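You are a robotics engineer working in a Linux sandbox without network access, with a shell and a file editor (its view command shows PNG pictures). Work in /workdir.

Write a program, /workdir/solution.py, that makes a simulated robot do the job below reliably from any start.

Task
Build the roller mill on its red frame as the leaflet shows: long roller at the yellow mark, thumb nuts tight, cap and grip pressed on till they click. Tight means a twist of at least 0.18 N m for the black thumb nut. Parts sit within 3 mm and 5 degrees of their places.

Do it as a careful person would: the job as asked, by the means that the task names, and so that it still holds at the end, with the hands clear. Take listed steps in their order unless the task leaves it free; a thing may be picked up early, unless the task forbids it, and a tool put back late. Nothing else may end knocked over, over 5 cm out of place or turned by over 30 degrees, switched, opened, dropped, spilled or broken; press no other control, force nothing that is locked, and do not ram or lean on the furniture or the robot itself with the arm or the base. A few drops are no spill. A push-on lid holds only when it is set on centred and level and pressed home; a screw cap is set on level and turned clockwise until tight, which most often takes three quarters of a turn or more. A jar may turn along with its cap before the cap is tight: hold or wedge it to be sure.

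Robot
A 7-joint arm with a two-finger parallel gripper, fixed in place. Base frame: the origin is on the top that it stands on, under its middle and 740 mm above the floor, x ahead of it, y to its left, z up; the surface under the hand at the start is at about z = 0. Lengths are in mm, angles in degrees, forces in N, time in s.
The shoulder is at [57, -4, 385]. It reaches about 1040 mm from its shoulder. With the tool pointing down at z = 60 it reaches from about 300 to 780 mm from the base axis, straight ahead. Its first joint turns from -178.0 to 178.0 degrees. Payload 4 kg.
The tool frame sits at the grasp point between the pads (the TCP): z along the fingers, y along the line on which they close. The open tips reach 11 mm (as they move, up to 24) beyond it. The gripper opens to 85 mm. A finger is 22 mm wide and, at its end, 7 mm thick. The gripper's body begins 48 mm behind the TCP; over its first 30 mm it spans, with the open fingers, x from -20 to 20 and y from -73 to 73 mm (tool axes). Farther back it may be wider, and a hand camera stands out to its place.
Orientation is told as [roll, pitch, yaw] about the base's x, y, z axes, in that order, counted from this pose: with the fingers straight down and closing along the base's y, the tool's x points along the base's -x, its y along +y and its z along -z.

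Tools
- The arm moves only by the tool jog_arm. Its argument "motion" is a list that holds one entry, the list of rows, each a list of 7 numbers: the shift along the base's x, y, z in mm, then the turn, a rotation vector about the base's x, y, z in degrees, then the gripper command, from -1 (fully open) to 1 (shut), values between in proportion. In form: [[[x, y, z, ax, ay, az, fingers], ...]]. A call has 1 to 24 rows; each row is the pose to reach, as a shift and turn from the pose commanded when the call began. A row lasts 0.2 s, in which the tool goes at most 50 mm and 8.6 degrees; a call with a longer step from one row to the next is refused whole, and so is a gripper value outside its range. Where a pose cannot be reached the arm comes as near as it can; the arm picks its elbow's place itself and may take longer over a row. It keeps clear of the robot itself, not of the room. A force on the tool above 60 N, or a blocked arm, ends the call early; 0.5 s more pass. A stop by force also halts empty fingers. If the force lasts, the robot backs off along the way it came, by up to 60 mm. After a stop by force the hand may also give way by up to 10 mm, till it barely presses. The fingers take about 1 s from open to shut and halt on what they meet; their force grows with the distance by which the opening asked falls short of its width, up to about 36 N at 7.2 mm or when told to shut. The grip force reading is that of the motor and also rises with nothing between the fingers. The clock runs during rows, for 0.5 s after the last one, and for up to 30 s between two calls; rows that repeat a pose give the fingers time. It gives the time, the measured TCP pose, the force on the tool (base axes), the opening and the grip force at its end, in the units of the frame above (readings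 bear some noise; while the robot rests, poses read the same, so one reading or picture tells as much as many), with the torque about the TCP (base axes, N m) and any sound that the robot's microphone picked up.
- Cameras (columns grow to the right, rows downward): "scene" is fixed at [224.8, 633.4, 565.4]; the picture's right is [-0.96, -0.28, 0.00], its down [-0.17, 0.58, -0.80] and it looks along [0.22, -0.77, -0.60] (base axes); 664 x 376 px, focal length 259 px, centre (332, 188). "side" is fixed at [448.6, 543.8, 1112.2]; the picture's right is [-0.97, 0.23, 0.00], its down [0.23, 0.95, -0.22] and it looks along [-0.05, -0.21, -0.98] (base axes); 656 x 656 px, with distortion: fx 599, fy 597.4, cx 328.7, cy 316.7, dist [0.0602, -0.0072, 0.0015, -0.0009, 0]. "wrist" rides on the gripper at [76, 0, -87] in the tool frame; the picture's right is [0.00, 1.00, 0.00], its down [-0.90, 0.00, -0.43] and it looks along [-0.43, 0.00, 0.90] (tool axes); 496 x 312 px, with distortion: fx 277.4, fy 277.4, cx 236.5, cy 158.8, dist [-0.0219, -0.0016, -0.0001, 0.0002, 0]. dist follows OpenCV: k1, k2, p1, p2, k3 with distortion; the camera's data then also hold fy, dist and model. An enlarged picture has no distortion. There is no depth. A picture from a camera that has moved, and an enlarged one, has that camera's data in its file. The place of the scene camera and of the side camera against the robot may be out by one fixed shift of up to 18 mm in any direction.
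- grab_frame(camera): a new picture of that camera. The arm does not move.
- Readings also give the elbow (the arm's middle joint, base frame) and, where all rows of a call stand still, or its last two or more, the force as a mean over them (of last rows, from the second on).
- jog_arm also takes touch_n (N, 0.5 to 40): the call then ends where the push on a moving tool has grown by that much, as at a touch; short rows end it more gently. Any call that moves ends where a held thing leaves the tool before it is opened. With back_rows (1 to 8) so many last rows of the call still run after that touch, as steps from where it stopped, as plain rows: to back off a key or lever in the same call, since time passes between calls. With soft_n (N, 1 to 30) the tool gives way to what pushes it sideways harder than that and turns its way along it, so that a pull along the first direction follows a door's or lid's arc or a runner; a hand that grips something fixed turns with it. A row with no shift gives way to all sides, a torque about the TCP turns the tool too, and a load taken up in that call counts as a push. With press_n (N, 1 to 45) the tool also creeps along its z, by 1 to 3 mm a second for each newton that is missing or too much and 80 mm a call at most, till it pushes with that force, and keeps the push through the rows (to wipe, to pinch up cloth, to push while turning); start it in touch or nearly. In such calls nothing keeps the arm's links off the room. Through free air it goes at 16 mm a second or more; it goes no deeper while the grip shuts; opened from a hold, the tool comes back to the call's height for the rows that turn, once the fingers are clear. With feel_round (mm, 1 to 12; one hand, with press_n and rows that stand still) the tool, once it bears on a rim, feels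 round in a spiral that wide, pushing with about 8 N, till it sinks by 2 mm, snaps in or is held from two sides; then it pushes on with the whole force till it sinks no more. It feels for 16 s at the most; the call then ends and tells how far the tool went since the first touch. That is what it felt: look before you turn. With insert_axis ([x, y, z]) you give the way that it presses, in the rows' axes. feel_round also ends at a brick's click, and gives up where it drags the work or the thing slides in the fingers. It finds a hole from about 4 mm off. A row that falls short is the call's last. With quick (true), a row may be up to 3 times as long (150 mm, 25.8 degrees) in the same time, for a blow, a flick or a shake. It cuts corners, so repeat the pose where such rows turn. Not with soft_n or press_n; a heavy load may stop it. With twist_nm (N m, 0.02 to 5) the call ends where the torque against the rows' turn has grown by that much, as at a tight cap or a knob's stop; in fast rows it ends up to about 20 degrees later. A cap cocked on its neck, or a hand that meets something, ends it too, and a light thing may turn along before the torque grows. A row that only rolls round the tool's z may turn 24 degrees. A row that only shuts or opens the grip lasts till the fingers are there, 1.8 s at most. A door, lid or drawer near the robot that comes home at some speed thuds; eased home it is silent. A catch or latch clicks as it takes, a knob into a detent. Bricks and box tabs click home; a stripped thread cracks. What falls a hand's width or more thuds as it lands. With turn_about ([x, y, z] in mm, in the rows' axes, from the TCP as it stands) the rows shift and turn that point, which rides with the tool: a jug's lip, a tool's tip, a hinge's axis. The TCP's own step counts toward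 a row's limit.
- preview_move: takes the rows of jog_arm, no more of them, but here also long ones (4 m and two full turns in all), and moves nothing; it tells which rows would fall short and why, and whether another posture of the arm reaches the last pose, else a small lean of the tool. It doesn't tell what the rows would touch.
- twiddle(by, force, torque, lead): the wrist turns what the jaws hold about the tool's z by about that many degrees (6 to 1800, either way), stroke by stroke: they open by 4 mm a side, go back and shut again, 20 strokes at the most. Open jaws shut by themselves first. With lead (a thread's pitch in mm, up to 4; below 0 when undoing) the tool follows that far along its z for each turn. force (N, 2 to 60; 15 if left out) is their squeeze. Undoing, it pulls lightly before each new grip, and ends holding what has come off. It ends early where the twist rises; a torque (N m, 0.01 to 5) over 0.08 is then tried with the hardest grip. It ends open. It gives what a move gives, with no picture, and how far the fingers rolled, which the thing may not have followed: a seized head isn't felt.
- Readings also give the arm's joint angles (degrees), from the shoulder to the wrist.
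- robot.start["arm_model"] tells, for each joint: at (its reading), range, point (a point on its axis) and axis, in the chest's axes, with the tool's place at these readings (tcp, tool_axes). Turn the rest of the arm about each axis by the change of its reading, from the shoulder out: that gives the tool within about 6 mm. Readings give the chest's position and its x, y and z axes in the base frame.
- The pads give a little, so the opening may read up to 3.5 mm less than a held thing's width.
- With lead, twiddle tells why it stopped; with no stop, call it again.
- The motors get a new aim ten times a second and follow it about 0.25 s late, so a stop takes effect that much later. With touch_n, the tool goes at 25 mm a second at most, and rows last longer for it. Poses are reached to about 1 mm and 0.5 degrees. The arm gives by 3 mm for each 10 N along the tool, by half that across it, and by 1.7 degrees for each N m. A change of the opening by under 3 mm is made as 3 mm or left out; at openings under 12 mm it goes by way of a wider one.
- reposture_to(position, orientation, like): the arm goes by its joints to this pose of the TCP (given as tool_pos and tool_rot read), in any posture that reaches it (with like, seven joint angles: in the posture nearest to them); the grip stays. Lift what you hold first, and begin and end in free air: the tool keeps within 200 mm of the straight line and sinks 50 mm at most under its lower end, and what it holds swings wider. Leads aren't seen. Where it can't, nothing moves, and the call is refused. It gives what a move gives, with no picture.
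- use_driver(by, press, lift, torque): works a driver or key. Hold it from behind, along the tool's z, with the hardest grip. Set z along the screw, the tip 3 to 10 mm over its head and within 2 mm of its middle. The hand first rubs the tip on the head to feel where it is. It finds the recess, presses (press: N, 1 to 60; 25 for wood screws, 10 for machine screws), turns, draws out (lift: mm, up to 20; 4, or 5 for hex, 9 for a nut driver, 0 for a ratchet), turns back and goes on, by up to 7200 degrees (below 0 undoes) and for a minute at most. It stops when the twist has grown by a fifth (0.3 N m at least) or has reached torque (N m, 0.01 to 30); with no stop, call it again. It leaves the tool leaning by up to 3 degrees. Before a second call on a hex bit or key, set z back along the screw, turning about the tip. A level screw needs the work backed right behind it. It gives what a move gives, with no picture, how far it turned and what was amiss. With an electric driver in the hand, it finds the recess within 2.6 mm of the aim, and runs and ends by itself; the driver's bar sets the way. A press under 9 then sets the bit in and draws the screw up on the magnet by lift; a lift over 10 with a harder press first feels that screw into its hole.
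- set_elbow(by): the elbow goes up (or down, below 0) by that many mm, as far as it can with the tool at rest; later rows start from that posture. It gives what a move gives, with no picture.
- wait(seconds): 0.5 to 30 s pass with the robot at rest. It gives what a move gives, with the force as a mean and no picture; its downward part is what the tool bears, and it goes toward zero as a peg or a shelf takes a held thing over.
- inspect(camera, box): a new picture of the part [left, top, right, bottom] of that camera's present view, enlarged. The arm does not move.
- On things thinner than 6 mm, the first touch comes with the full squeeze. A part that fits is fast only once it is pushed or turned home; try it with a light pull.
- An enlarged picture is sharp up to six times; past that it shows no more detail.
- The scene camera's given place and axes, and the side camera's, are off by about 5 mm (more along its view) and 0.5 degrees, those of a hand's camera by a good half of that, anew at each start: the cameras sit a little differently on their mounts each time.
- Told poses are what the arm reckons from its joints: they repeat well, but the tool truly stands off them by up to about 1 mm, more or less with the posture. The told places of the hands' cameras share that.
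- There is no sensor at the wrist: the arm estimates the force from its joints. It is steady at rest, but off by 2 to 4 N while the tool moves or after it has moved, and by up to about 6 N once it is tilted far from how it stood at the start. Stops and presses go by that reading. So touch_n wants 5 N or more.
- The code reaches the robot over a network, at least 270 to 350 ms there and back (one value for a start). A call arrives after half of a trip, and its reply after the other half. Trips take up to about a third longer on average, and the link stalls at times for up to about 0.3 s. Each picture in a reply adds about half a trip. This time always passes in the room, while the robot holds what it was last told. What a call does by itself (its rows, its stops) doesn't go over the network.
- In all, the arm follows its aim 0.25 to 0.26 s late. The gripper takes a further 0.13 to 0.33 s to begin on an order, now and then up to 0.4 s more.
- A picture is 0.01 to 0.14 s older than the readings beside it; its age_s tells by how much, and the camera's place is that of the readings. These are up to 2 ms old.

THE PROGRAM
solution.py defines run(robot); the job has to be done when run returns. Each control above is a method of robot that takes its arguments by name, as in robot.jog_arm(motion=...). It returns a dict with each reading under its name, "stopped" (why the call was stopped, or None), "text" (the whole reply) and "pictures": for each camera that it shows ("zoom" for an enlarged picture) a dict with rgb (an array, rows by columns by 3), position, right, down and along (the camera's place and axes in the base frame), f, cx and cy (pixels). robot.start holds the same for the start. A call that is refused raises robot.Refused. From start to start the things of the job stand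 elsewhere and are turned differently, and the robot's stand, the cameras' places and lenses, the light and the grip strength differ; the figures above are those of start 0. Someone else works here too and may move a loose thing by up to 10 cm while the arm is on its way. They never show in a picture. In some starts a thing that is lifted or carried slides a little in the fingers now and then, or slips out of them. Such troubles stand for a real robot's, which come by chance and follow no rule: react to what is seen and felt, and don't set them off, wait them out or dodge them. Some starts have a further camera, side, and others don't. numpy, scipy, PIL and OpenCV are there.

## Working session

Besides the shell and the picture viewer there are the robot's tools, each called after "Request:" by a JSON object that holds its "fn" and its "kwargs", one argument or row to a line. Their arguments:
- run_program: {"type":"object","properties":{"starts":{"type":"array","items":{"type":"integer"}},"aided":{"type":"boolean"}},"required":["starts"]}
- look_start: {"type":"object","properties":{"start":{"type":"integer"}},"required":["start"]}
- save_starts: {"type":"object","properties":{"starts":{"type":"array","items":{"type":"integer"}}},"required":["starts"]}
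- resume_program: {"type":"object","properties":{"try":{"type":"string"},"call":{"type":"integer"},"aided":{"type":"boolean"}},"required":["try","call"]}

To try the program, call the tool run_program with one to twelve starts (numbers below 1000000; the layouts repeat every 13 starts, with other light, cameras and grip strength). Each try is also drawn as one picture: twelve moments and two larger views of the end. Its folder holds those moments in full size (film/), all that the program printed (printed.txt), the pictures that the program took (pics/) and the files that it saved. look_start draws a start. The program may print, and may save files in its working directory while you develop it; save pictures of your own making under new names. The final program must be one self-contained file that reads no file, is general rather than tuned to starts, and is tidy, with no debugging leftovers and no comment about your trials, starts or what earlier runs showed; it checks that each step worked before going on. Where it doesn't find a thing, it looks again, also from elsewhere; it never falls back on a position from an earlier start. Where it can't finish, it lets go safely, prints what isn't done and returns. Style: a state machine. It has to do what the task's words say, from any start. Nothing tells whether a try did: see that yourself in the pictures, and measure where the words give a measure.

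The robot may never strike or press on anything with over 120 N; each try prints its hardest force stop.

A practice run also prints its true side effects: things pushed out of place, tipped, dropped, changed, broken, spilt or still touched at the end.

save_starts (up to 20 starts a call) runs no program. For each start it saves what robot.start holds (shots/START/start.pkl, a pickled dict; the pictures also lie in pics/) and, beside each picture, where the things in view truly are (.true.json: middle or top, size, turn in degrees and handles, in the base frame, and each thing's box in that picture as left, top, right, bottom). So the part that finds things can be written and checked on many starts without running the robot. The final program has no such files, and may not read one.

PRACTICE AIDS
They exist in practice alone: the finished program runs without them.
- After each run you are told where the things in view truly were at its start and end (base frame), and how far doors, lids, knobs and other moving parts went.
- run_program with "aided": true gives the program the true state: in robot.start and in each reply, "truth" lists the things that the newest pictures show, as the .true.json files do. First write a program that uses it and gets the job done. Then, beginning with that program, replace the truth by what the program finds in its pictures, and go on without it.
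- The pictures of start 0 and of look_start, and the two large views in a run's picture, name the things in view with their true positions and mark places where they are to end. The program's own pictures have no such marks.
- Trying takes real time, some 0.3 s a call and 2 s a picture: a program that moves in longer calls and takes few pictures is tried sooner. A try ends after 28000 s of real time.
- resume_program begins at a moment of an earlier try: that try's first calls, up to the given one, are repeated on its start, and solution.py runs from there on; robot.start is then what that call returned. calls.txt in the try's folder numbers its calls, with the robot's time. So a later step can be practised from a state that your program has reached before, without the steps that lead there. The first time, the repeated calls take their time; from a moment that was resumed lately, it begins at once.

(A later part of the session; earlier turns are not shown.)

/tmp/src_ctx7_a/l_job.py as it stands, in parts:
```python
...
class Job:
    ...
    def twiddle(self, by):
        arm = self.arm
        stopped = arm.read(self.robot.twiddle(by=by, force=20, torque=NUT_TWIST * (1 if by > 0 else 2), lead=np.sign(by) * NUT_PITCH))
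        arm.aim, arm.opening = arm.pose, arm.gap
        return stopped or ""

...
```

```bash
cd /workdir && cat src/h_find.py
```

```text
# ---------------------------------------------------------------- finding things

SURVEY_DISTANCE = 460.0
GOOD_MATCH = 0.4  # the share of a model's edges that the pictures have to show
FAINT_MATCH, SURE_MATCH = 0.2, 0.62  # between these shares, a new find has to be seen from a second side too
ON_TOP = (3, 3, 0.1, 0, 0, 4)  # how far a resting thing may be from where it is thought to be
COARSE = (8, 6, 4, 3, 2, 1.5, 1.2, 1, 1)


@dataclass
class Find:
    thing: Thing
    score: float
    view: View


def ranked(finds):
    return sorted(finds, key=lambda find: -find.score)


def opened(mask, size):
    return cv2.morphologyEx(mask.astype(np.uint8), cv2.MORPH_OPEN, np.ones((size, size), np.uint8)) > 0


def patches(mask):
    """The connected patches of a mask, largest first."""
    count, labels, stats, _ = cv2.connectedComponentsWithStats(mask.astype(np.uint8))
    return [labels == k for k in sorted(range(1, count), key=lambda k: -stats[k, cv2.CC_STAT_AREA])[:40]]


def silhouette(view, shape, pose):
    mask = np.zeros(view.size[::-1], np.uint8)
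    for hull in shape.hulls:
        cv2.fillConvexPoly(mask, cv2.convexHull(np.rint(view.project(apply(pose, hull))).astype(np.int32)), 1)
    return mask > 0


def lies(kind, rest):
    """The turns about the upright at which a resting thing has to be tried."""
    period = kind.period if abs(rest[2, 2]) > 0.99 else 360
    return steps(0, period, np.clip(420 / norm(kind.size), 3, 14))[:-1] if period else [0]


def in_sight(view, world):
    """The pixels in which a loose thing may show."""
    return ~view.covered(world.blockers() + view.hand, 0) | view.covered([(top.kind.shape, top.pose) for top in world.tops()], 0)


def likeness(view, free, thing):
    """How well the colours of the free pixels within a thing's outline suit it, from 0 to 1."""
    kind, mask = thing.kind, silhouette(view, thing.kind.shape, thing.pose)
    inner = view.blueness[mask & free]
    if len(inner) <= 0.45 * mask.sum() or not view.covers(view.project(thing.corners), -5).all():
        return 0.0
    coloured = np.mean(inner < -0.2) if kind.warm else np.mean(inner > -0.3)
    if kind.black:
        coloured *= np.mean(view.rgb[mask & free][:, 2] < 0.85 * np.median(view.rgb[..., 2]))
    solid = 1 if kind in MIRRORS else np.mean(inner < 0.3)
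    return min(1, coloured + 0.25) * min(1, solid + 0.25) * (1 if thing.tilt < 150 else 0.92)


def recognise(view, point, reach, kinds, world):
    """The things that may rest within reach (mm) of where a picture shows a point, best first."""
    blockers, free, pixel, finds = world.blockers(), in_sight(view, world), view.project(point)[0], []
    for kind, rest in [(kind, rest) for kind in kinds for rest in kind.rests]:
        height = apply(rest, kind.middle)[2]
        levels = {world.level(view.on_level(pixel, height + 14) + reach * heading(a)) for a in range(0, 360, 45)}
        slid = []
        for level, yaw in product(levels | {0.0}, lies(kind, rest)):
            pose = shift(*view.on_level(pixel, level + height) - UP * height) @ spin(z=yaw) @ rest
            score, pose = slide(view, kind.shape, pose, reach + 0.25 * norm(kind.size), blur=2.0)
            if world.bears(Thing(kind, pose), level):
                slid.append((score, pose))
        for _, pose in sorted(slid, key=lambda pair: -pair[0])[:3]:
            pose, match = locate([view], kind.shape, pose, (2, 2, 0.5, 0, 0, 6), blockers)
            finds.append(Find(Thing(kind, pose), match * likeness(view, free, Thing(kind, pose)), view))
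    return ranked(finds)


def reconsider(finds, second, world):
    """What the finds at one place turn out to be with a picture from a second side; the thing may lean or lie on something."""
    blockers, free = world.blockers(), in_sight(second, world)

    def fitted(find, pose, spread, bonus):
        pose, match = locate([find.view, second], find.thing.kind.shape, pose, (*spread, 0.7, 0.7, 0.7), blockers, COARSE)
        thing = Thing(find.thing.kind, pose)
        return Find(thing, (match * likeness(second, free, thing) + bonus) * (thing.corners[:, 2].min() > -3), second)

    resting = ranked(fitted(find, find.thing.pose, ON_TOP, 0) for find in finds)
    if resting[0].score > SURE_MATCH:
        return resting[0]
    leans = [np.eye(4)] + [spin(*lean * heading(a)) for lean, a in product((16, 34), range(0, 360, 45))]
    slid = [(*triangulate((find.view, second), find.thing.kind.shape, turned_about(find.thing.pose, find.thing.middle, lean),
                          (8, 25), blockers), find) for find, lean in product(finds, leans)]
    leaning = [fitted(find, pose, (3, 3, 3, 6, 6, 6), -0.07) for _, pose, find in sorted(slid, key=lambda each: -each[0])[:14]]
    return ranked(resting + leaning)[0]


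class Finder:
    def __init__(self, robot, world, arm, camera):
        self.robot, self.world, self.arm, self.camera = robot, world, arm, camera
        self.blue = 0.4  # the table's blueness
        self.leads = []  # places that are worth a second look
        self.doubtful = []  # for each place, the finds that a second look has yet to bear out
        self.mistaken = []  # things that it did not bear out

    def table_in_scene(self):
        """The middle of the table within the arm's reach, as the fixed camera shows it."""
        view = View(self.robot.start["pictures"]["scene"])
        points = view.ground[opened(view.blueness > 0.22, 5) & ~view.covered(self.world.blockers(), 25)]
        cells = np.unique(np.rint(points[abs(norm(points) - 520) < 220] / 30), axis=0) * 30
        return cells.mean(0) if len(cells) else self.arm.pose[:3, 3] * (1, 1, 0)

    def overview(self):
        """A wide picture, which also tells how far the table reaches."""
        view = self.camera.look()
        free = ~view.covered(view.hand + self.world.blockers(), 5) & (norm(view.ground - view.eye) < 1200)
        blue = view.blueness[free & (view.blueness > 0.2)]
        if len(blue) > 10000:
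            self.blue = float(np.median(blue))
        for patch in patches(opened(free & (view.blueness > 0.65 * self.blue), 5)):
            if patch.sum() > 1500:
                self.world.add_table(view.ground[patch])
        return view

    def unexplained(self, view, odd):
        """Those of the odd pixels that lie within the table's outline and show no known thing."""
        ground = view.ground[::2, ::2]
        outline = self.world.table[:, :2]
        inside = np.ones(ground.shape[:2], bool)
        for a, b in zip(outline, np.roll(outline, -1, axis=0)):
            inside &= (ground[..., :2] - a) @ unit((a[1] - b[1], b[0] - a[0])) > 5
        return opened(odd & inside.repeat(2, 0).repeat(2, 1) & ~view.covered(view.hand + self.world.blockers(), 3.5), 3)

    def survey(self, focus, study, done, slant=8.0):
        """Looks over the table, from the focus outward, and studies each picture until done() holds."""
        grid = np.array([(x, y, 0.0) for x, y in product(range(-870, 900, 30), repeat=2) if np.hypot(x, y) < 920])
        target, visited, self.leads, pictures = focus * (1, 1, 0), [], [], 0
        while not done() and target is not None and pictures < 20:
            visited.append(target)
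            grid = grid[norm(grid - target) > 45]
            if self.camera.go_see(target, SURVEY_DISTANCE, slant):
                view, pictures = self.overview(), pictures + 1
                study(view)
                screens = view.hand + self.world.blockers(*self.world.loose(), *self.world.tops())
                grid = grid[~view.covers(view.project(grid), 30) | (norm(grid - view.eye) > 650)
                            | hidden(screens, grid, view.eye, 8)]
            todo = grid[self.world.inside_table(grid) > 10]
            todo = todo[~hidden([(STAND.shape, np.eye(4))], todo, (0, 0, 1e5))]
            settled = np.array(visited + [thing.middle * (1, 1, 0) for thing in self.world.loose()])
            target = min((lead for lead in self.leads if norm(settled - lead).min() > 40), key=lambda lead: norm(lead - focus), default=None)
            if len(todo) and (target is None or norm(target - focus) > 200):
                target = todo[np.argmax((norm(todo[:, None] - todo) < 160) @ np.exp(-norm(todo - focus) / 250))]
        return done()

    def find_parts(self, view, kinds):
        """Recognises what stands out from the table in a wide picture; what stays unclear becomes a lead."""
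        tensor = view.field(1.0)
        edgy = cv2.dilate(np.uint8(tensor[..., 0] + tensor[..., 1] > 5), np.ones((5, 5), np.uint8)) > 0
        level = cv2.morphologyEx(cv2.GaussianBlur(view.blueness, (0, 0), 2), cv2.MORPH_CLOSE, np.ones((25, 25), np.uint8))
        odd = edgy & (view.blueness < np.maximum(0.25 * self.blue, np.minimum(level, self.blue) - 0.14))
        cut_off = view.covered(view.hand, 7) | ~np.pad(np.ones(view.size[::-1] - 8, bool), 4)
        for _ in range(30):
            patch = next(iter(patches(self.unexplained(view, odd))), None)
            if patch is None or not kinds():
                break
            points = view.on_level(np.argwhere(patch)[:, ::-1], 10)
            area = patch.sum() * (norm(points.mean(0) - view.eye) / view.focal) ** 2
            if area < 90:
                break
            warm = np.mean(view.blueness[patch] < -0.25)
            likely = [kind for kind in kinds() if (warm > 0.15 if kind.warm else warm < 0.7)]
            if area > 16000 or norm(points.mean(0)) > 930:
                self.world.clutter.extend(points[::len(points) // 30 + 1])
                odd &= ~patch
            elif np.any(patch & cut_off) or not self.consider(self.identify(points, likely)):
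                self.leads.append(points.mean(0) * (1, 1, 0))
                odd &= ~patch
        self.confirm(kinds)

    def identify(self, points, kinds):
        """Looks closely at the place of these points; gives the likeliest finds there."""
        finds, reach = [], 0.5 * norm(np.ptp(points, axis=0))
        for small, margin in ((True, 22), (False, 72)):
            sized = [kind for kind in kinds if (kind.size.max() < 50) == small]
            if sized and not (finds and finds[0].score > 0.55):
                finds = ranked(finds + recognise(self.camera.look(points, margin), points.mean(0), reach, sized, self.world))
        note("  identify", finds[0].view.number if finds else None, points.mean(0), [(f.thing.kind.name, round(f.thing.tilt), round(float(f.score), 2)) for f in finds[:9:2]])  #D
        return [find for find in finds if find.score > FAINT_MATCH and not any(
            other.kind is find.thing.kind and norm(other.middle - find.thing.middle) < 12 for other in self.mistaken)][:5]

    def consider(self, finds):
        """Takes a sure find into the world, and keeps the others for a second look; tells whether there was a sure one."""
        if finds and finds[0].score > SURE_MATCH:
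            return self.add(finds[0].thing)
        self.doubtful += [finds] if finds else []
        return False

    def add(self, thing):
        if self.world.holds_something(thing.middle):
            return False
        if thing.kind in SHAFT_ENDS and thing.tilt < 10:
            ends = {kind: self.shaft_end(Thing(kind, thing.pose), (1, 1, 0.5, 0, 0, 6))[1] for kind in SHAFT_ENDS}
            thing.kind = max(ends, key=ends.get)
            note("    ends", list(ends.values()))  #D
        if thing.kind.reversible and thing.tilt > 90:
            thing.pose = thing.upended
        self.world.things.append(thing)
        note("found", thing.kind.name, thing.middle, thing.tilt)  #D
        return True

    def confirm(self, kinds):
        """Looks at the doubtful finds from a second side, the likeliest first, and takes in those that it bears out."""
        doubtful, self.doubtful = sorted(self.doubtful, key=lambda finds: -finds[0].score), []
        for finds in doubtful:
            finds = [find for find in finds if find.thing.kind in kinds() and not self.world.holds_something(find.thing.middle)]
            place = finds[0].thing.middle if finds else None
            if finds and self.camera.go_see(place, SURVEY_DISTANCE, 25, bearing(place - finds[0].view.eye) + 110):
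                second = self.camera.look(finds[0].thing.corners, 28)
                more = recognise(second, place, 15, {find.thing.kind for find in finds}, self.world)[:3]
                find = reconsider(finds + [Find(each.thing, 0, finds[0].view) for each in more], second, self.world)
                note("  second look", finds[0].view.number, second.number, find.thing.kind.name, find.thing.middle, "tilt", find.thing.tilt, "score", find.score, "from", finds[0].score)  #D
                if find.score < GOOD_MATCH or not self.add(find.thing):
                    self.mistaken += [each.thing for each in finds]

    def search_tops(self, focus, kinds):
        """Looks for parts that rest on the mill or the tray, where no blue lies behind them."""
        for top in sorted(self.world.tops(), key=lambda top: norm((top.middle - focus)[:2])):
            if kinds() and self.camera.go_see(top.pose[:3, 3], SURVEY_DISTANCE, 12):
                low, high = top.kind.shape.blocks[0]
                cells = product(steps(low[0] + 20, high[0] - 20, 60), steps(low[1] + 20, high[1] - 20, 60), [high[2] + 10])
                places = [self.identify(apply(top.pose, np.add(cell, [(-25, -25, 0), (25, 25, 0)])), kinds()) for cell in cells]
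                self.doubtful = sorted(filter(None, places), key=lambda finds: -finds[0].score)[:4]
                self.confirm(kinds)

    def shaft_end(self, roller, spread):
        """The pose of a standing roller as the hexagon of its shaft shows it, and the match."""
        shape = SHAFT_ENDS[roller.kind]
        view = self.camera.look(apply(roller.pose, shape.points), 6, 7)
        blockers = self.world.blockers(roller)
        return best(locate([view], shape, roller.pose @ spin(z=yaw), spread, blockers, COARSE[1:]) for yaw in range(-30, 30, 10))

    def refit(self, thing, spread=ON_TOP):
        """Looks at a thing again and corrects its pose; tells whether it is still there."""
        shape, blockers = thing.kind.shape, self.world.blockers(thing)
        view = self.camera.look(thing.corners, 12)
        starts = [thing.pose] + [slide(view, shape, thing.pose @ spin(z=yaw), 9, blockers, 2.0)[1]
                                 for yaw in (range(-30, 30, 10) if thing.kind is GEAR else [0])]
        pose, match = best(locate([view], shape, start, spread, blockers, COARSE[1:]) for start in starts)
        if 180 in thing.kind.tilts and abs(wrap(thing.tilt, 90)) < 5:
            upended = slide(view, shape, Thing(thing.kind, pose).upended, 9, blockers, 2.0)[1]
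            other, other_match = locate([view], shape, upended, spread, blockers, COARSE[1:])
            note("  upended", other_match, "as it is", match)  #D
            if other_match > match + 0.03:
                pose, match = other, other_match
        note("  refit", view.number, thing.kind.name, "match", match, "by", apply(pose, thing.kind.middle) - thing.middle, rotvec(pose @ inverse(thing.pose)))  #D
        if match >= GOOD_MATCH:
            thing.pose = pose
        return match >= GOOD_MATCH

    def refit_load(self):
        """Measures how the load sits in the fingers, also where it has slid or swung; tells whether it is seen."""
        arm, thing = self.arm, self.arm.load
        shape, blockers = thing.kind.shape, self.world.blockers(thing)
        spread = (1.5, 0.4, 0.4, 0.5, 1.5, 4 if thing.kind is GEAR else 1)
        view = self.camera.look(thing.corners, 8, 7)
        pose, match = locate([view], shape, thing.pose, spread, blockers, COARSE, arm.pose)
        if match < 0.55:
            note("  load poor", view.number, match)  #D
            wide, pads = self.camera.look(thing.corners, 30, 3), shift(z=tip(arm.gap) - 8)
            starts = [arm.pose @ shift(x, 0, z) @ pads @ spin(y=turn) @ inverse(pads) @ arm.hold
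                      for x, z, turn in product((0, -4, 4), (0, -4, 4, 8), (0, -5, 5, -10, 10, -16, 16, -24, 24))]
            rough = sorted((locate([wide], shape, start, (3, 0.3, 3, 0.3, 4, 1), blockers, COARSE[:6], arm.pose) for start in starts),
                           key=lambda pair: -pair[1])
            pose, match = best([(pose, match + 0.04)] + [locate([view, wide], shape, start, spread, blockers, COARSE[2:], arm.pose)
                                                         for start, _ in rough[:5]])
        note("  load", view.number, thing.kind.name, "match", match, "by", (apply(pose, thing.kind.middle) - thing.middle) @ arm.pose[:3, :3], rotvec(pose @ inverse(thing.pose)) @ arm.pose[:3, :3], "gap", arm.gap, "F", arm.force[2])  #D
        if match > 0.3:
            thing.pose, arm.hold = pose, inverse(arm.pose) @ pose
        return match > 0.3

    def find_board(self, kind, view):
        """Looks for the frame or the tray among the large warm patches of a picture."""
        found, spread = [], (5, 5, 5 if kind is FRAME else 0.02, 0, 0, 3)
        for patch in patches(self.unexplained(view, view.blueness < -0.3))[:3]:
            spot = view.on_level(np.argwhere(patch)[:, ::-1].mean(0), 25) * (1, 1, 0)
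            if patch.sum() * (norm(spot - view.eye) / view.focal) ** 2 > 9000:
                slid = [slide(view, kind.shape, shift(*spot) @ spin(z=yaw), 90) for yaw in range(0, 360, 3)]
                for _, pose in sorted(slid, key=lambda pair: -pair[0])[:6]:
                    pose = slide(view, kind.shape, pose, 10)[1]
                    found.append(locate([view], kind.shape, pose, spread))
        pose, match = best(found)
        note("board", kind.name, sorted(round(m, 2) for _, m in found))  #D
        if match < 0.4 or not view.covers(view.project(pose[:3, 3]), 30)[0]:
            return None
        close = self.camera.look(apply(pose, kind.corners), 8)
        turns = [locate([close], kind.shape, pose @ spin(z=yaw), spread, reaches=COARSE) for yaw in (0, 180)]
        if kind is FRAME:
            colours = [sample(close.rgb, close.project(apply(pose, MARK)))[:, 0].mean(0) + 10 for pose, _ in turns]
            pose, match = turns[int(np.argmax([green / blue for _, green, blue in colours]))]
        else:
            pose, match = best(turns)
        note("  close", pose[:3, 3], bearing(pose[:3, 0]), [m for _, m in turns])  #D
        if match < 0.35:
            return None
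        self.world.things.append(Thing(kind, pose, loose=False))
        return self.world.things[-1]

    def check_tray(self):
        """Forgets the tray and what stood on it if it is no longer where it was."""
        world, tray = self.world, self.world.one(TRAY)
        if tray and self.camera.go_see(tray.middle, SURVEY_DISTANCE, 12):
            on_it = [thing for thing in world.loose() if world.level(thing.middle) == world.level(tray.middle)]
            if not self.refit(tray):
                world.things = [thing for thing in world.things if thing not in (tray, *on_it)]
                world.unknown_below = 160.0

    def calibrate(self):
        """Finds how the camera sits on the hand, from the finger pads and from the frame seen from all sides.

        Gives the wide pictures that were taken on the way.
        """
        frame, camera, arm = self.world.one(FRAME), self.camera, self.arm
        pads, frames, wide = [], [], []
        for opening in (66, 24):
            arm.grip(opening)
            shape = pad_sides(arm.gap)
            pads.append([(camera.look(), shape), (camera.look(apply(arm.pose, shape.points), 10), shape)])
            for view, _ in pads[-1]:
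                view.hand = []
        arm.grip(WIDE_OPEN)
        for turn in (0, 90, 180, 270):
            if camera.go_see(frame.pose[:3, 3], SURVEY_DISTANCE, 25, bearing(frame.pose[:3, 0]) + turn):
                wide.append(self.overview())
                frames.append([(wide[-1], FRAME.shape), (camera.look(frame.corners, 10), FRAME.shape)])
        camera.correction, frame.pose, match = mounting(pads, frames, camera.mount, frame.pose)
        if match < 0.3:
            raise Trouble("the camera could not be calibrated")
        for view in wide:
            view.correct(camera.correction)
        return wide

    def find_leaflet(self, views):
        """Finds the leaflet behind the frame by its outline against the table."""
        frame = self.world.one(FRAME).pose
        outlines = [view.two_tone(view.blueness > 0.45 * self.blue) for view in views]
        front = max(outlines, key=lambda view: -view.pose[:3, 2] @ frame[:3, 1])
        seeds = [frame @ shift(x, y) @ spin(z=yaw) @ spin(x=LEAFLET_LEAN)
                 for x, y, yaw in product(range(-160, 161, 80), range(-300, -130, 40), range(-18, 19, 3))]
        slid = sorted((slide(front, LEAFLET.shape, seed, 45, blur=2.5) for seed in seeds), key=lambda pair: -pair[0])
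        found = [locate(outlines, LEAFLET.shape, pose, (20, 20, 0, 1, 0, 4), self.world.blockers(), COARSE, frame)
                 for _, pose in slid[:8]]
        pose, match = best(found)
        note("leaflet", (inverse(frame) @ pose)[:3, 3], rotvec(inverse(frame) @ pose), [round(m, 2) for _, m in found])  #D
        if match > 0.15:
            self.world.things.append(Thing(LEAFLET, pose, loose=False))


def mounting(pads, frames, mount, frame_pose):
    """The camera's correction and the frame's pose that agree best with these (wide, enlarged) pairs of pictures."""
    def on_hand(correction):
        return lambda values: inverse(mount @ correction @ nudge(values[:6]))

    def on_table(told, k):
        return lambda values: (inverse(told @ correction @ nudge(values[:6]))
                               @ shift(*values[12 + 3 * k:15 + 3 * k]) @ frame_pose @ nudge(values[6:12]))

    tries = []
    for start in product(steps(-7.5, 7.5, 3), steps(-6, 6, 3), steps(-10, 10, 5)):
        values, matches = adjust([(*wide, on_hand(shift(*start)), ()) for wide, _ in pads], [3, 3, 3, 0.02, 0.02, 0.05])
        tries.append((np.mean(matches), shift(*start) @ nudge(values)))
    correction = max(tries, key=lambda pair: pair[0])[1]
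    note("pads", sorted(round(m, 2) for m, _ in tries)[::-1], correction[:3, 3])  #D
    spread = np.array([0, 0, 0, 0, 0, 0, 6, 6, 6, 0.05, 0.05, 1] + [0.5] * 3 * len(frames)) + 1e-3
    for which, reaches in ((0, COARSE), (0, COARSE[4:]), (1, COARSE[3:])):
        terms = [(*pair[which], on_hand(correction), ()) for pair in pads]
        terms += [(*pair[which], on_table(pair[which][0].told, k), ()) for k, pair in enumerate(frames)]
        values, matches = adjust(terms, spread, reaches)
        correction, frame_pose = correction @ nudge(values[:6]), frame_pose @ nudge(values[6:12])
        spread[:6] = 1, 1, 1, 0.3, 0.3, 0.3
        note("mounting", correction[:3, 3], rotvec(correction), frame_pose[:3, 3], rotvec(frame_pose), np.array(matches), values[12:])  #D
    return correction, frame_pose, min(np.mean(matches[:len(pads)]), np.mean(matches[len(pads):]))
```

```bash
cd /workdir && cat src/i_plan.py; cat dev/debug.py dev/lib.py dev/p1.py dev/y7.py
```

```text
# ---------------------------------------------------------------- planning holds and ways

MOST_LEAN = 60
STAGE_HEIGHT = 25.0


@dataclass(frozen=True)
class Care:
    """The margins of a plan."""
    wary: float = 0.0  # the extra room left to loose things
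    room: float = 0.8  # the least room between the hand and what it is not to touch
    air: float = FREE_AIR  # the room from which on the arm may move by its joints
    drops: tuple = (0, 1, 2.5, 4)  # the heights above its target at which a thing may be let go


CARES = (Care(wary=6, drops=(0, 1)), Care(wary=6), Care(), Care(air=7))
LEAST_CARE = Care(room=0.1, air=6, drops=(0, 1, 2.5, 4, 6.5))


@dataclass
class Reach:
    """A pose of the hand at a thing, and the pose in free air from which it goes there in a straight line."""
    pose: np.ndarray
    gate: np.ndarray
    joints: np.ndarray  # at the gate
    opening: float
    drop: float = 0.0  # how far above its target a held thing is let go


@dataclass
class Move:
    """How a thing is taken, and where it is put down for a new hold if it can't go straight to its seat.

    Without a hold, the shut fingertips press on it and drag it till they are at way_out.
    """
    thing: Thing
    hold: np.ndarray  # its pose in the tool
    width: float
    reach: Reach
    way_out: np.ndarray
    stage: list = None


@lru_cache(maxsize=None)
def holds(kind, flip, lean, upright):
    """The ways to hold a kind with the tool at this turn and lean to its axis, as (cost, its pose in the tool, width)."""
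    found = []
    sine, cosine = abs(heading(lean)[1::-1])
    for number, (x, low, high, width) in enumerate(kind.pinches):
        if kind.balance and not upright and not low < kind.balance < high:
            continue
        contact = np.linspace((x, 0, low), (x, 0, high), 30)
        for aside, deeper in product((0, -3, 3, -6, 6, -8.5, 8.5), (-4, -3, -2, -1, 0, 1.5, 3, 4.5, 6, 8)):
            depth = cosine * (high - low) / 2 + deeper
            tool = shift(*contact.mean(0)) @ hand_turn(flip, lean) @ shift(aside, 0, depth - tip(width))
            across, _, along = apply(inverse(tool), contact).T
            share = np.mean((abs(across) < 10.5) & (along < tip(width) + 0.01 - 2.5 * sine))
            if share * (high - low) >= min(0.45 * (high - low), 12):
                hands = [(round(width + 1.5), 0), (round(width + 10), 0), (round(width + 10), 8), (round(width + 10), 20)]
                points = np.vstack([fingers(gap).skin - UP * back for gap, back in hands])
                if kind.shape.distance(apply(tool, points)).min() > 0.4:
                    cost = 0.25 * abs(deeper - 6 * sine) + 0.08 * abs(aside) + 3 * (1 - share) + 1.2 * min(number, 1)
                    found.append((cost, inverse(tool), width))
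    return sorted(found, key=lambda hold: hold[0])


def alike(kind, pose):
    """The poses in which a thing can be held in the same way."""
    level = abs(pose[2, 2]) > 0.95
    if kind.period in (180, 360):
        return np.array([pose @ spin(z=turn) for turn in range(0, 360, kind.period)])
    return np.array([pose @ spin(z=turn) for turn in (range(0, 360, 15) if level else bearing(pose[2]) + np.array([0, 180]))])


def either_way(things):
    """The things, and a lying one whose ends are alike once more with its other end taken for its top."""
    for thing in things:
        yield thing
        if thing.kind.reversible and thing.tilt > 45:
            thing.pose = thing.upended
            yield thing


def lowest_tip(hand, width):
    return apply(hand, [(x, y, tip(width)) for x in (-11, 11) for y in (-width / 2, width / 2)])[:, 2].min()


class Planner:
    def __init__(self, world):
        self.world = world
        self.care = Care()
        self.taken = ()  # the thing that the plan is about
        self.takings = {}  # what has been worked out for it
        self.failed = []  # poses of the hand that have been tried in vain

    def untried(self, poses, costs):
        """The indices of the poses that are within reach and have not failed, cheapest first."""
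        return [k for k in np.argsort(costs)[:np.isfinite(costs).sum()] if all(apart(poses[k], pose) > 5 for pose in self.failed)]

    def touches(self, points):
        return self.world.clearance(points, self.taken, self.care.wary, self.care.room) < self.care.room

    def fits(self, pose, gaps):
        return not any(self.touches(apply(pose, hand_points(round(gap))[::every])) for every, gap in product((13, 1), gaps))

    def gate(self, pose, way, points, least, thing, passing):
        """The first pose along this way at which the points are in free air, if the passing ones touch nothing."""
        for distance in np.arange(6, 220, 6.0):
            moved = shift(*way * distance) @ pose
            if distance >= least and self.world.clearance(apply(moved, points), thing) >= self.care.air:
                return moved
            if self.touches(apply(moved, passing)):
                return None
        return None

    def taking(self, thing, poses, width):
        """The easiest of these poses at which the hand can take the thing: (reach, way out), or None."""
        poses = (pose for pose in poses[self.untried(poses, easiness(poses))]
                 if self.fits(pose, (width + 8, width)) and self.world.posture(pose) is not None)
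        socketed = thing.corners[:, 2].min() > 25 or thing.corners[:, 2].min() < self.world.level(thing.middle) - 3
        ways = [UP] + [unit(UP + heading(a)) for a in range(0, 360, 45) if not socketed]
        for vertical, opening, pose in product((False, True)[:1 + (thing.tilt < 15)], (width + 13, width + 8), islice(poses, 6)):
            if not self.fits(pose, (opening,)):
                continue
            fingers_open, fingers_shut = hand_points(round(opening)), hand_points(round(width))
            gate = self.gate(pose, UP if vertical else -pose[:3, 2], fingers_open, 48, (), fingers_open)
            loaded = np.vstack([fingers_shut, apply(inverse(pose) @ thing.pose, thing.kind.shape.skin)])
            for way in ways if gate is not None else ():
                way_out = self.gate(pose, way, loaded, 24, self.taken, fingers_shut if socketed else loaded)
                joints = None if way_out is None else self.world.posture(gate, pose, way_out)
                if joints is not None:
                    return Reach(pose, gate, joints, opening), way_out
        return None

    def placing(self, thing, hold, width, targets, height, sweep):
        """The easiest way to put a held thing at one of the targets from this height above it, or None.

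        The fingers let go a little above the target where they need the room; sweep lists the turns that the hand makes there.
        """
        self.taken, drops = (thing,), self.care.drops
        poses = np.array(targets) @ inverse(hold)
        loaded = np.vstack([hand_points(round(width)), apply(hold, thing.kind.shape.skin)])

        def turned(k, above):
            return [turned_about(shift(z=above) @ poses[k], targets[k][:3, 3], spin(z=angle)) for angle in sweep]

        swept = np.array([turned(k, 0) for k in range(len(poses))])
        costs = easiness(swept.reshape(-1, 4, 4)).reshape(len(poses), -1).max(1) + easiness(shift(z=height) @ poses)
        roomy = (k for k in self.untried(poses, costs) if all(self.fits(pose, (width + 6,)) for pose in turned(k, drops[-1])))
        for above, opening, k in product(drops, (width + 10, width + 6), islice(roomy, 8)):
            hands = turned(k, above)
            if all(self.fits(pose, (opening, width)) for pose in hands):
                gate = self.gate(hands[0], UP, loaded, height - above, self.taken, hand_points(round(opening)))
                joints = None if gate is None else self.world.posture(gate, *hands)
                if joints is not None:
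                    return Reach(hands[0], gate, joints, opening, above)
        return None

    def placing_as_held(self, thing, hold, width, targets, height, sweep):
        """The same for a thing that is in the fingers, which leaves less to choose."""
        for self.care in (*CARES[1:3], LEAST_CARE):
            reach = self.placing(thing, hold, width, targets, height, sweep)
            if reach:
                return reach
        return None

    def options(self, thing, kind, pose, targets, most_lean):
        """The holds on a kind at this pose that suit the targets too, as (poses of the hand, hold, width), best first."""
        sources, options = alike(kind, pose), []
        for lean, flip in product(np.arange(-180, 180, 7.5), (0, 180) if kind.period in (180, 360) else (0,)):
            at_source, at_target = (np.degrees(np.arccos(np.clip(-(np.array(poses) @ hand_turn(flip, lean))[:, 2, 2], -1, 1)))
                                    for poses in (sources, targets))
            if at_source.min() > MOST_LEAN + 1 or at_target.min() > most_lean + 1:
                continue
            usable = []
            for cost, hold, width in holds(kind, flip, lean, thing.tilt < 15 and targets[0][2, 2] > 0.95):
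                poses = sources[at_source <= MOST_LEAN + 1] @ inverse(hold)
                fall = max(0, 1 - lowest_tip(targets[np.argmin(at_target)] @ inverse(hold), width))
                if lowest_tip(poses[0], width) > self.world.level(thing.middle) + 1.25 and fall < 4:
                    usable.append((cost + fall / 2 + at_source.min() / 15 + at_target.min() / 15, poses, hold, width))
            ease = easiness(usable[0][1]).min() if usable else np.inf
            options += [(cost + ease, *rest) for cost, *rest in usable[:4] + usable[4:20:3] if np.isfinite(ease)]
        return [option[1:] for option in sorted(options, key=lambda option: option[0])]

    def move(self, thing, targets, height, most_lean, sweep=(0,), handle=None):
        """A way to take a thing that also serves to put it at one of the targets, or None."""
        self.taken = (thing,)
        kind, offset = handle or (thing.kind, np.eye(4))
        for poses, hold, width in self.options(thing, kind, thing.pose @ offset, targets, most_lean):
            key = self.care.wary, self.care.air, poses.tobytes()
            if key not in self.takings:
                self.takings[key] = self.taking(thing, poses, width)
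            if self.takings[key]:
                reach, way_out = self.takings[key]
                hold = inverse(reach.pose) @ thing.pose if thing.kind.period else hold
                if self.placing(thing, hold, width, targets, height, sweep):
                    return Move(thing, hold, width, reach, way_out)
        return None

    def free_spots(self, thing):
        """Places on the bare table with room round them, where the arm works easily."""
        world = self.world
        spots = np.array([heading(a) * radius for a, radius in product(range(-90, 84, 4), range(420, 640, 30))])
        spots = spots[world.inside_table(spots) > 70]
        room = np.array([min([world.clearance(spot + [(0, 0, 1.0), (0, 0, 15.0), (0, 0, 60.0)], (thing,), 0, 110, False)]
                             + [norm(spot - place) - 30 for place in world.clutter]) for spot in spots])
        chosen = []
        for k in np.argsort(norm(spots - thing.middle) / 30 - room):
            if room[k] > 0.5 * thing.kind.size[:2].max() + 25 and all(norm(spots[k] - spot) > 70 for spot in chosen):
                chosen.append(spots[k])
        return chosen[:4]

    def stages(self, thing):
        """Sets of poses in which a thing can be put down on the table, the most upright first."""
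        for tilt, spot in product(thing.kind.put_at, self.free_spots(thing)):
            yaws = bearing(spot) + np.array([90, 270]) if tilt else range(0, 360, 30)
            rests = [shift(*spot) @ spin(z=yaw) @ thing.kind.resting(spin(y=tilt)) for yaw in yaws]
            yield [rest @ spin(z=turn) for rest, turn in product(rests, (0, 180) if tilt and thing.kind.period < 360 else (0,))]

    def direct(self, thing, step, seats):
        """A move that takes a thing to its seat, or None."""
        self.takings = {}
        for self.care in CARES:
            move = self.move(thing, seats, step.entry + LOOK_HEIGHT, step.most_lean, step.sweep)
            if move:
                return move
        return None

    def restage(self, thing):
        """A move that puts a thing down where it is easier to take, and no less upright, or None."""
        self.takings = {}
        handles = [None, thing.kind.handle] if thing.kind.handle else [None]
        for stage, self.care, handle in product(self.stages(thing), CARES[1:], handles):
            if angle_between(stage[0][:3, 2], UP) < thing.tilt + 20:
                move = self.move(thing, stage, STAGE_HEIGHT, MOST_LEAN, handle=handle)
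                if move:
                    move.stage = stage
                    return move
        return None

    def dragging(self, thing):
        """A move that drags a thing to where it has more room, or None."""
        world, skin = self.world, apply(thing.pose, thing.kind.shape.skin)
        self.taken, self.care = (thing,), CARES[-1]

        def room(way):
            return world.clearance(skin + way, self.taken, 0, 50, False)

        ways = [heading(a) * far for a, far in product(range(0, 360, 15), (20, 45, 80))]
        ways = [way for way, inside in zip(ways, world.inside_table(thing.middle + ways)) if inside > min(60, norm(way))
                and all(room(way * share + 2 * UP) > min(room(2 * UP), 0) - 1.5 for share in steps(0.1, 1, 0.1))]
        for way in sorted(ways, key=lambda way: norm(way) / 20 - room(way + 12 * UP))[:12]:
            top = thing.middle * (1, 1, 0) + UP * skin[norm((skin - thing.middle)[:, :2]) < 9, 2].max()
            poses = np.array([shift(*top + UP * 11 * abs(heading(lean)[1])) @ hand_turn(bearing(way) + turn, lean) @ shift(z=-tip(0))
                              for lean, turn in product((0, -20, 20, -40, 40), range(0, 360, 45))])
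            for pose in poses[self.untried(poses, easiness(poses) + np.arange(len(poses)) / 4)]:
                if all(self.fits(shift(*way * share) @ pose, (0,)) for share in steps(0, 1, 0.2)):
                    gate = self.gate(pose, UP, hand_points(0), 24, (), hand_points(0))
                    joints = None if gate is None else world.posture(gate, pose, shift(*way) @ pose)
                    if joints is not None:
                        return Move(thing, None, 0, Reach(pose, gate, joints, 0), shift(*way) @ pose)
        return None

    def plan(self, step, seats):
        """The next move toward a step: its part to its seat or to a better place, else a neighbour out of the way, else a drag."""
        things = sorted(self.world.loose(step.kind), key=lambda thing: (round(thing.tilt / 45), norm(thing.middle - seats[0][:3, 3])))
        neighbours = [other for thing in things[:1] for other in self.world.loose()
                      if other not in things and thing.kind.shape.distance(apply(inverse(thing.pose), other.corners)).min() < 45]
        moves = chain((self.direct(thing, step, seats) for thing in either_way(things)),
                      map(self.restage, either_way(things + neighbours)), map(self.dragging, things))
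        return next(filter(None, moves), None)


import pickle, time, re
np.set_printoptions(precision=2, suppress=True, linewidth=190)
_LOG = dict(file=None, views=[], t0=time.time())


def note(*a):
    if _LOG["file"] is None:
        _LOG["file"] = open("log.txt", "w")
    print(f"[{time.time() - _LOG['t0']:.0f}]", *[round(float(x), 2) if isinstance(x, (float, np.floating)) else x for x in a], file=_LOG["file"], flush=True)


def extra(text):
    known = ("t:", "tool_", "wrist_force", "moment", "finger_gap", "grip_force", "joint angles", "elbow", "chest", "joints allow", "mean force", "stopped:", "picture", "zoom")
    return " | ".join(l for l in text.split("\n") if l.strip() and not l.strip().startswith(known))[:400]


def keep(view, arm):
    view.number = len(_LOG["views"])
    _LOG["views"].append(1)
    ok, png = cv2.imencode(".png", view.rgb.astype(np.uint8))
    state = [(t.kind.name, t.pose, t.loose) for t in arm.world.things]
    with open("views.pkl", "ab") as f:
        pickle.dump(dict(png=png, given=view.given, told=view.told, pose=view.pose, f=view.focal, c=view.centre, gap=arm.gap, hand=arm.pose, state=state,
                         joints=arm.joints, table=arm.world.table, below=arm.world.unknown_below, load=arm.load.kind.name if arm.load else None, hold=arm.hold), f)


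def mark(job, state):
    w = job.world
    idx = lambda t: None if t is None or t not in w.things else w.things.index(t)
    d = dict(state=state.name, things=[(t.kind.name, t.pose, t.loose) for t in w.things], table=w.table, below=w.unknown_below,
             steps=[idx(s.thing) for s in job.mill.steps], correction=job.camera.correction, mount=job.camera.mount, blue=job.finder.blue,
             calls=_LOG.get("calls", 0), lens=_LOG["lens"], step=job.mill.next_step().name if job.mill.next_step() else "",  hand=job.arm.pose, aim=job.arm.aim, opening=job.arm.opening, joints=job.arm.joints, gap=job.arm.gap, focus=job.focus)
    with open("marks.pkl", "ab") as f:
        pickle.dump(d, f)


RESUME = None


class Counted:
    def __init__(self, robot):
        self._robot, self.start, self.Refused = robot, dict(robot.start), robot.Refused
        if RESUME:
            _LOG["calls"] = RESUME["calls"]
            self.start["pictures"] = {"wrist": dict(RESUME["lens"], rgb=np.zeros((312, 496, 3), np.uint8))}
        _LOG["lens"] = {k: v for k, v in self.start["pictures"]["wrist"].items() if k != "rgb"}

    def __getattr__(self, name):
        def call(**kw):
            _LOG["calls"] = _LOG.get("calls", 0) + 1
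            return getattr(self._robot, name)(**kw)
        return call


def restore(job, state):
    d = RESUME
    if not d:
        return state
    kinds = {k.name: k for k in globals().values() if isinstance(k, Kind)}
    w = job.world
    w.things = [Thing(kinds[n], p, l) for n, p, l in d["things"]]
    w.add_table(d["table"])
    w.unknown_below = d["below"]
    for s, i in zip(job.mill.steps, d["steps"]):
        s.thing = None if i is None else w.things[i]
    job.camera.correction, job.camera.mount, job.finder.blue, job.focus = d["correction"], d["mount"], d["blue"], d["focus"]
    job.arm.aim, job.arm.opening = d["aim"], d["opening"]
    return State[d["state"]]


import os,sys,glob,pickle
os.environ.setdefault('OMP_NUM_THREADS','1')
sys.path.insert(0,'/workdir/dev')
from mont import mont
_fs=sorted(glob.glob('/workdir/src/[a-z]_*.py'))
import dataclasses
for _f in _fs[:1]+['/workdir/dev/debug.py']+_fs[1:]: exec(compile(open(_f).read(),_f,'exec'))
def note(*a):
    if os.environ.get('V'): print(*[round(float(x),2) if isinstance(x,(float,np.floating)) else x for x in a])
def keep(*a): pass
KINDS={k.name:k for k in list(globals().values()) if isinstance(k,Kind)}
def rundir(n): return sorted(glob.glob(f"/workdir/runs/{int(str(n).split(chr(95))[0]):03d}_start{str(n).split(chr(95))[1] if chr(95) in str(n) else chr(42)}"))[0]
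def load(n):
    out=[]
    with open(rundir(n)+'/views.pkl','rb') as f:
        while True:
            try: d=pickle.load(f)
            except EOFError: break
            t=d['told']
            v=View(dict(rgb=cv2.imdecode(d['png'],1),right=t[:3,0],down=t[:3,1],along=t[:3,2],position=t[:3,3],f=d['f'],cx=d['c'][0]+.5,cy=d['c'][1]+.5),None,inverse(t)@d['pose'])
            v.hand=[(fingers(round(d['gap'],1)),d['hand'])]; v.d=d; v.number=len(out); out.append(v)
    return out
def world_of(v):
    w=World(); w.things=[Thing(KINDS[n],p,l) for n,p,l in v.d['state']]; w.unknown_below=v.d.get('below',290); w.add_table(v.d.get('table',np.array([[-263,-173,0],[829,-173,0],[829,420,0],[-263,420,0.]]))); return w
def bgr(v): return np.clip(v.rgb,0,255).astype(np.uint8)[...,::-1].copy()
def draw(view,shape,T,sc=1,im=None,col=(0,255,0),blockers=()):
    if im is None: im=cv2.resize(bgr(view),None,fx=sc,fy=sc,interpolation=cv2.INTER_CUBIC)
    _,px,_=seen_edges(view,shape,inverse(view.pose)@T,blockers)
    for u,v in px: cv2.circle(im,(int(((u+.5)*sc-.5)*16),int(((v+.5)*sc-.5)*16)),6,col,-1,cv2.LINE_AA,4)
    return im
def label(im,t): cv2.putText(im,str(t),(3,14),0,0.5,(0,255,255),1); return im

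class FakeRobot:
    class Refused(Exception): pass
    def __init__(s,start): s.start=start
def fake(v,start=0):
    rb=FakeRobot(pickle.load(open(f'/workdir/shots/{start}/start.pkl','rb'))); w=world_of(v); arm=Arm(rb,w); cam=Camera(rb,arm)
    arm.pose=arm.aim=v.d['hand']; arm.gap=v.d['gap']; arm.joints=v.d.get('joints',postures(arm.pose[None],0)[0][0]); cam.correction=inverse(v.told)@v.pose
    return rb,w,arm,cam
# offline plan of a whole build, with routes, on the world of a run after its survey
exec(open('dev/lib.py').read())
import time
def marks(n):
    M=[]
    with open(rundir(n)+'/marks.pkl','rb') as f:
        while True:
            try: M.append(pickle.load(f))
            except EOFError: return M
for name in sys.argv[1].split(','):
    s=int(name.split('_')[1]); V=load(name)
    v=V[-1] if int(name.split('_')[0])<15 else next(x for x in V if x.d['below']==0)
    rb,w,arm,cam=fake(v,s if s<17 else s%13); w.unknown_below=0
    mill=Mill(w,cam,None); pl=Planner(w); print('== start',s)
    def goto(r):
        t0=time.time(); ro=arm.route(r.gate,r.joints,14) or arm.route(r.gate,r.joints,6); arm.pose,arm.joints=r.gate,r.joints
        return ('NOROUTE' if ro is None else str(len(ro)-1))+(f'({time.time()-t0:.0f}s)' if time.time()-t0>2 else '')
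    for st in mill.steps:
        for rep in range(4):
            seats=mill.seats(st); t0=time.time()
            if not w.loose(st.kind): print(st.name,'missing'); th=Thing(st.kind,seats[0]); w.things.append(th); break
            m=pl.plan(st,seats); dt=time.time()-t0
            if m is None: th=w.loose(st.kind)[0]; print(st.name,'NONE',th.middle.round(),round(dt,1)); break
            th=m.thing; arm.gap=m.reach.opening; r1=goto(m.reach)
            src=th.middle.round(); tilt=round(th.tilt); wary=CARES.index(pl.care)
            arm.load,arm.hold,arm.gap,arm.pose=th,m.hold,m.width,m.way_out; arm.joints=postures(m.way_out[None],m.reach.joints[2])[0][0]
            r=pl.placing_as_held(th,m.hold,m.width,m.stage or seats,25 if m.stage else st.entry+LOOK_HEIGHT,(0,) if m.stage else st.sweep)
            r2=goto(r); arm.load=None
            l1,l2=round(angle_between(m.reach.pose[:3,2],-UP)),round(angle_between(r.pose[:3,2],-UP))
            if len(sys.argv)>2 or m.stage or 'NO' in r1+r2 or '(' in r1+r2 or dt>8 or max(l1,l2)>16 or r.drop>1 or wary>1:
                print(f"{st.name[:24]:24s}",th.kind.name[:6],src,tilt,'stage' if m.stage else '','lean',l1,'->',l2,'drop',r.drop,'wary',wary,f'{dt:.0f}s legs',r1,r2)
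            if not m.stage: break
            th.pose=nearest(m.stage,r.pose@m.hold)
            if th.kind is BUSH and th.tilt>45: th.pose=shift(*th.middle*(1,1,0))@spin(z=bearing(th.pose[:3,2]))@BUSH.resting(73)
        th.pose=seats[0]; th.loose=False; st.thing=th
# y7.py RUN "[views]" "[x,y,z]" kindname : recognise in these views and draw the best
exec(open('dev/lib.py').read())
V=load(sys.argv[1]); at=np.array(eval(sys.argv[3]),float); kinds=[KINDS[k] for k in sys.argv[4].split(',')]; ims=[]
for i in eval(sys.argv[2]):
    v=V[i]; w=world_of(v); w.things=[t for t in w.things if not (t.loose and norm(t.middle-at)<25)]
    f=recognise(v,v.project(at)[0],float(os.environ.get('R',15)),kinds,w)
    print(i,[(t.kind.name,round(t.tilt),round(float(s),2),t.middle.round(1).tolist(),round(bearing(t.pose[:3,2]))) for s,t in f[:3]])
    ims.append(label(draw(v,f[0][1].kind.shape,f[0][1].pose,blockers=w.blockers()) if f else bgr(v),i))
mont(ims,'view/a.png',3)
```

```bash
cd /workdir && cp solution.py /tmp/solution_029.py && cat > solution.py <<'EOF'
def run(robot):
    r = robot.twiddle(by=90, force=20, torque=0.3, lead=1.25)
    print({k: v for k, v in r.items() if k not in ("pictures", "text")})
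    print(r["text"])
EOF
grep -h "fingers rolled" runs/029_start14/log.txt | head -8 | cut -c1-330; grep -h "left the tool" runs/029_start*/log.txt | head -5 | cut -c1-300
```

```text
[483]    read 1127.7 [455.5 220.3 148.8] F [-0.5 -1.7  1.9] gap 41.3  fingers rolled: 870.0 | strokes: 6
[503]    read 1189.4 [454.9 219.9 147. ] F [-0.1  2.6  1. ] gap 41.3  fingers rolled: 720.0 | strokes: 5
[531]    read 1256.4 [455.8 220.5 145.4] F [-1.6 -0.5  0.1] gap 41.3 the twist at the wrist rose to the torque asked for fingers rolled: 579.0 | strokes: 6
[571]    read 1368.7 [323.5 220.9 149.8] F [-2.2  1.1  1.4] gap 41.3  fingers rolled: 890.0 | strokes: 6
[594]    read 1430.5 [323. 220. 146.] F [1.3 1.3 1.7] gap 41.3  fingers rolled: 720.0 | strokes: 5
[628]    read 1496.3 [323.4 220.5 144.1] F [1.  1.5 1.1] gap 41.3 the twist at the wrist rose to the torque asked for fingers rolled: 553.0 | strokes: 6
[348]    read 758.9 [250.5 102.6  48.9] F [0.5 0.7 1.3] gap 19.9 stopped in row 7: the held thing left the tool; the commanded pose is now the measured one stopped in row 7: the held thing left the tool; the commanded pose is now the measured one
[369]    read 816.8 [270.5 107.6  84.2] F [1.6 0.7 1.5] gap 24.5 the held thing left the tool; the commanded pose is now the measured one 
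[781]    read 1724.3 [168.3 262.9  78.2] F [ 0.3 -0.9  1.2] gap 0.0 stopped in row 14: the held thing left the tool; the commanded pose is now the measured one stopped in row 14: the held thing left the tool; the commanded pose is now the measured one
[839]    read 1876.0 [172.5 376.6  52.3] F [ 0.4  0.6 -0.1] gap 0.0 stopped in row 6: the held thing left the tool; the commanded pose is now the measured one stopped in row 6: the held thing left the tool; the commanded pose is now the measured one
[119]    read 193.2 [ 421.2 -195.5   83.4] F [-0.6  0.3  0.3] gap 0.0 stopped in row 13: the held thing left the tool; the commanded pose is now the measured one stopped in row 13: the held thing left the tool; the commanded pose is now the measured one
```

Request:
{"fn": "run_program", "kwargs": {
  "starts": [0]
}}

```text
start 0: the program ran to its end; ended at 3 s after 1 calls; force stops 0; side effects: none; picture: runs/030_start0/film.png
truly, at the start (base frame, mm): bronze bush middle [414.0, 332.0, 9.0], turned 148.0 degrees; bronze bush middle [415.0, 63.0, 9.0], turned -7.0 degrees; long drive roller middle [679.0, 78.0, 69.0], turned 147.0 degrees; roller washer middle [647.0, 317.0, 39.0], turned -177.0 degrees; spacer tube middle [702.0, 319.0, 65.0], turned -177.0 degrees; cheek panel middle [707.0, 205.0, 65.0], turned -177.0 degrees; roller gear middle [-14.0, 263.0, 10.0], turned -135.0 degrees; bronze bush middle [472.0, 323.0, 9.0], turned -22.0 degrees; bronze bush middle [269.0, 394.0, 9.0], turned 139.0 degrees; short idler roller middle [579.0, 137.0, 60.0], turned 40.0 degrees; roller washer middle [649.0, 262.0, 39.0], turned -177.0 degrees; spacer tube middle [704.0, 265.0, 65.0], turned -177.0 degrees; cheek panel middle [657.0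, 202.0, 65.0], turned -177.0 degrees; roller gear middle [150.0, 95.0, 10.0], turned 156.0 degrees; bearing plate middle [300.0, 48.0, 6.0], turned 174.0 degrees; crank arm middle [-126.0, 186.0, 18.0], turned -152.0 degrees
truly, at the end (base frame, mm): bronze bush middle [414.0, 332.0, 9.0], turned 148.0 degrees; bronze bush middle [415.0, 63.0, 9.0], turned -7.0 degrees; long drive roller middle [679.0, 78.0, 69.0], turned 147.0 degrees; roller washer middle [647.0, 317.0, 39.0], turned -177.0 degrees; spacer tube middle [702.0, 319.0, 65.0], turned -177.0 degrees; cheek panel middle [707.0, 205.0, 65.0], turned -177.0 degrees; roller gear middle [-14.0, 263.0, 10.0], turned -135.0 degrees; bronze bush middle [472.0, 323.0, 9.0], turned -22.0 degrees; bronze bush middle [269.0, 394.0, 9.0], turned 139.0 degrees; short idler roller middle [579.0, 137.0, 60.0], turned 40.0 degrees; roller washer middle [649.0, 262.0, 39.0], turned -177.0 degrees; spacer tube middle [704.0, 265.0, 65.0], turned -177.0 degrees; cheek panel middle [657.0, 202.0, 65.0], turned -177.0 degrees; roller gear middle [150.0, 95.0, 10.0], turned 156.0 degrees; bearing plate middle [300.0, 48.0, 6.0], turned 174.0 degrees; crank arm middle [-126.0, 186.0, 18.0], turned -152.0 degrees
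{'stopped': 'the jaws are shut, and hold nothing', 't': 3.1, 'tool_pos': [441.2, 92.3, 403.0], 'tool_rot': [0.0, 0.0, 0.0], 'wrist_force': [-0.2, 0.4, 0.5], 'mean force': [-0.18, 0.22, 0.51], 'moment': [-0.04, -0.03, 0.0], 'finger_gap': 0.0, 'grip_force': 28.3, 'joint angles': [-34.4, 27.3, -72.4, 91.6, 26.3, 80.5, 139.4], 'elbow': [209.0, -113.9, 762.0], 'chest position': [-0.1, 0.1, 384.7], 'chest axes': [[1.0, 0.0, 0.0], [0.0, 1.0, 0.0], [0.0, 0.0, 1.0]], 'fingers rolled': 0.0, 'strokes': 0}
t: 3.1
tool_pos: [441.2, 92.3, 403.0]
tool_rot: [0.0, 0.0, 0.0]
wrist_force: [-0.2, 0.4, 0.5]
mean force: [-0.18, 0.22, 0.51]
moment: [-0.04, -0.03, 0.0]
finger_gap: 0.0
grip_force: 28.3
joint angles: [-34.4, 27.3, -72.4, 91.6, 26.3, 80.5, 139.4]
elbow: [209.0, -113.9, 762.0]
chest position: [-0.1, 0.1, 384.7]
chest axes: [[1.0, 0.0, 0.0], [0.0, 1.0, 0.0], [0.0, 0.0, 1.0]]
fingers rolled: 0.0
strokes: 0
stopped: the jaws are shut, and hold nothing
```

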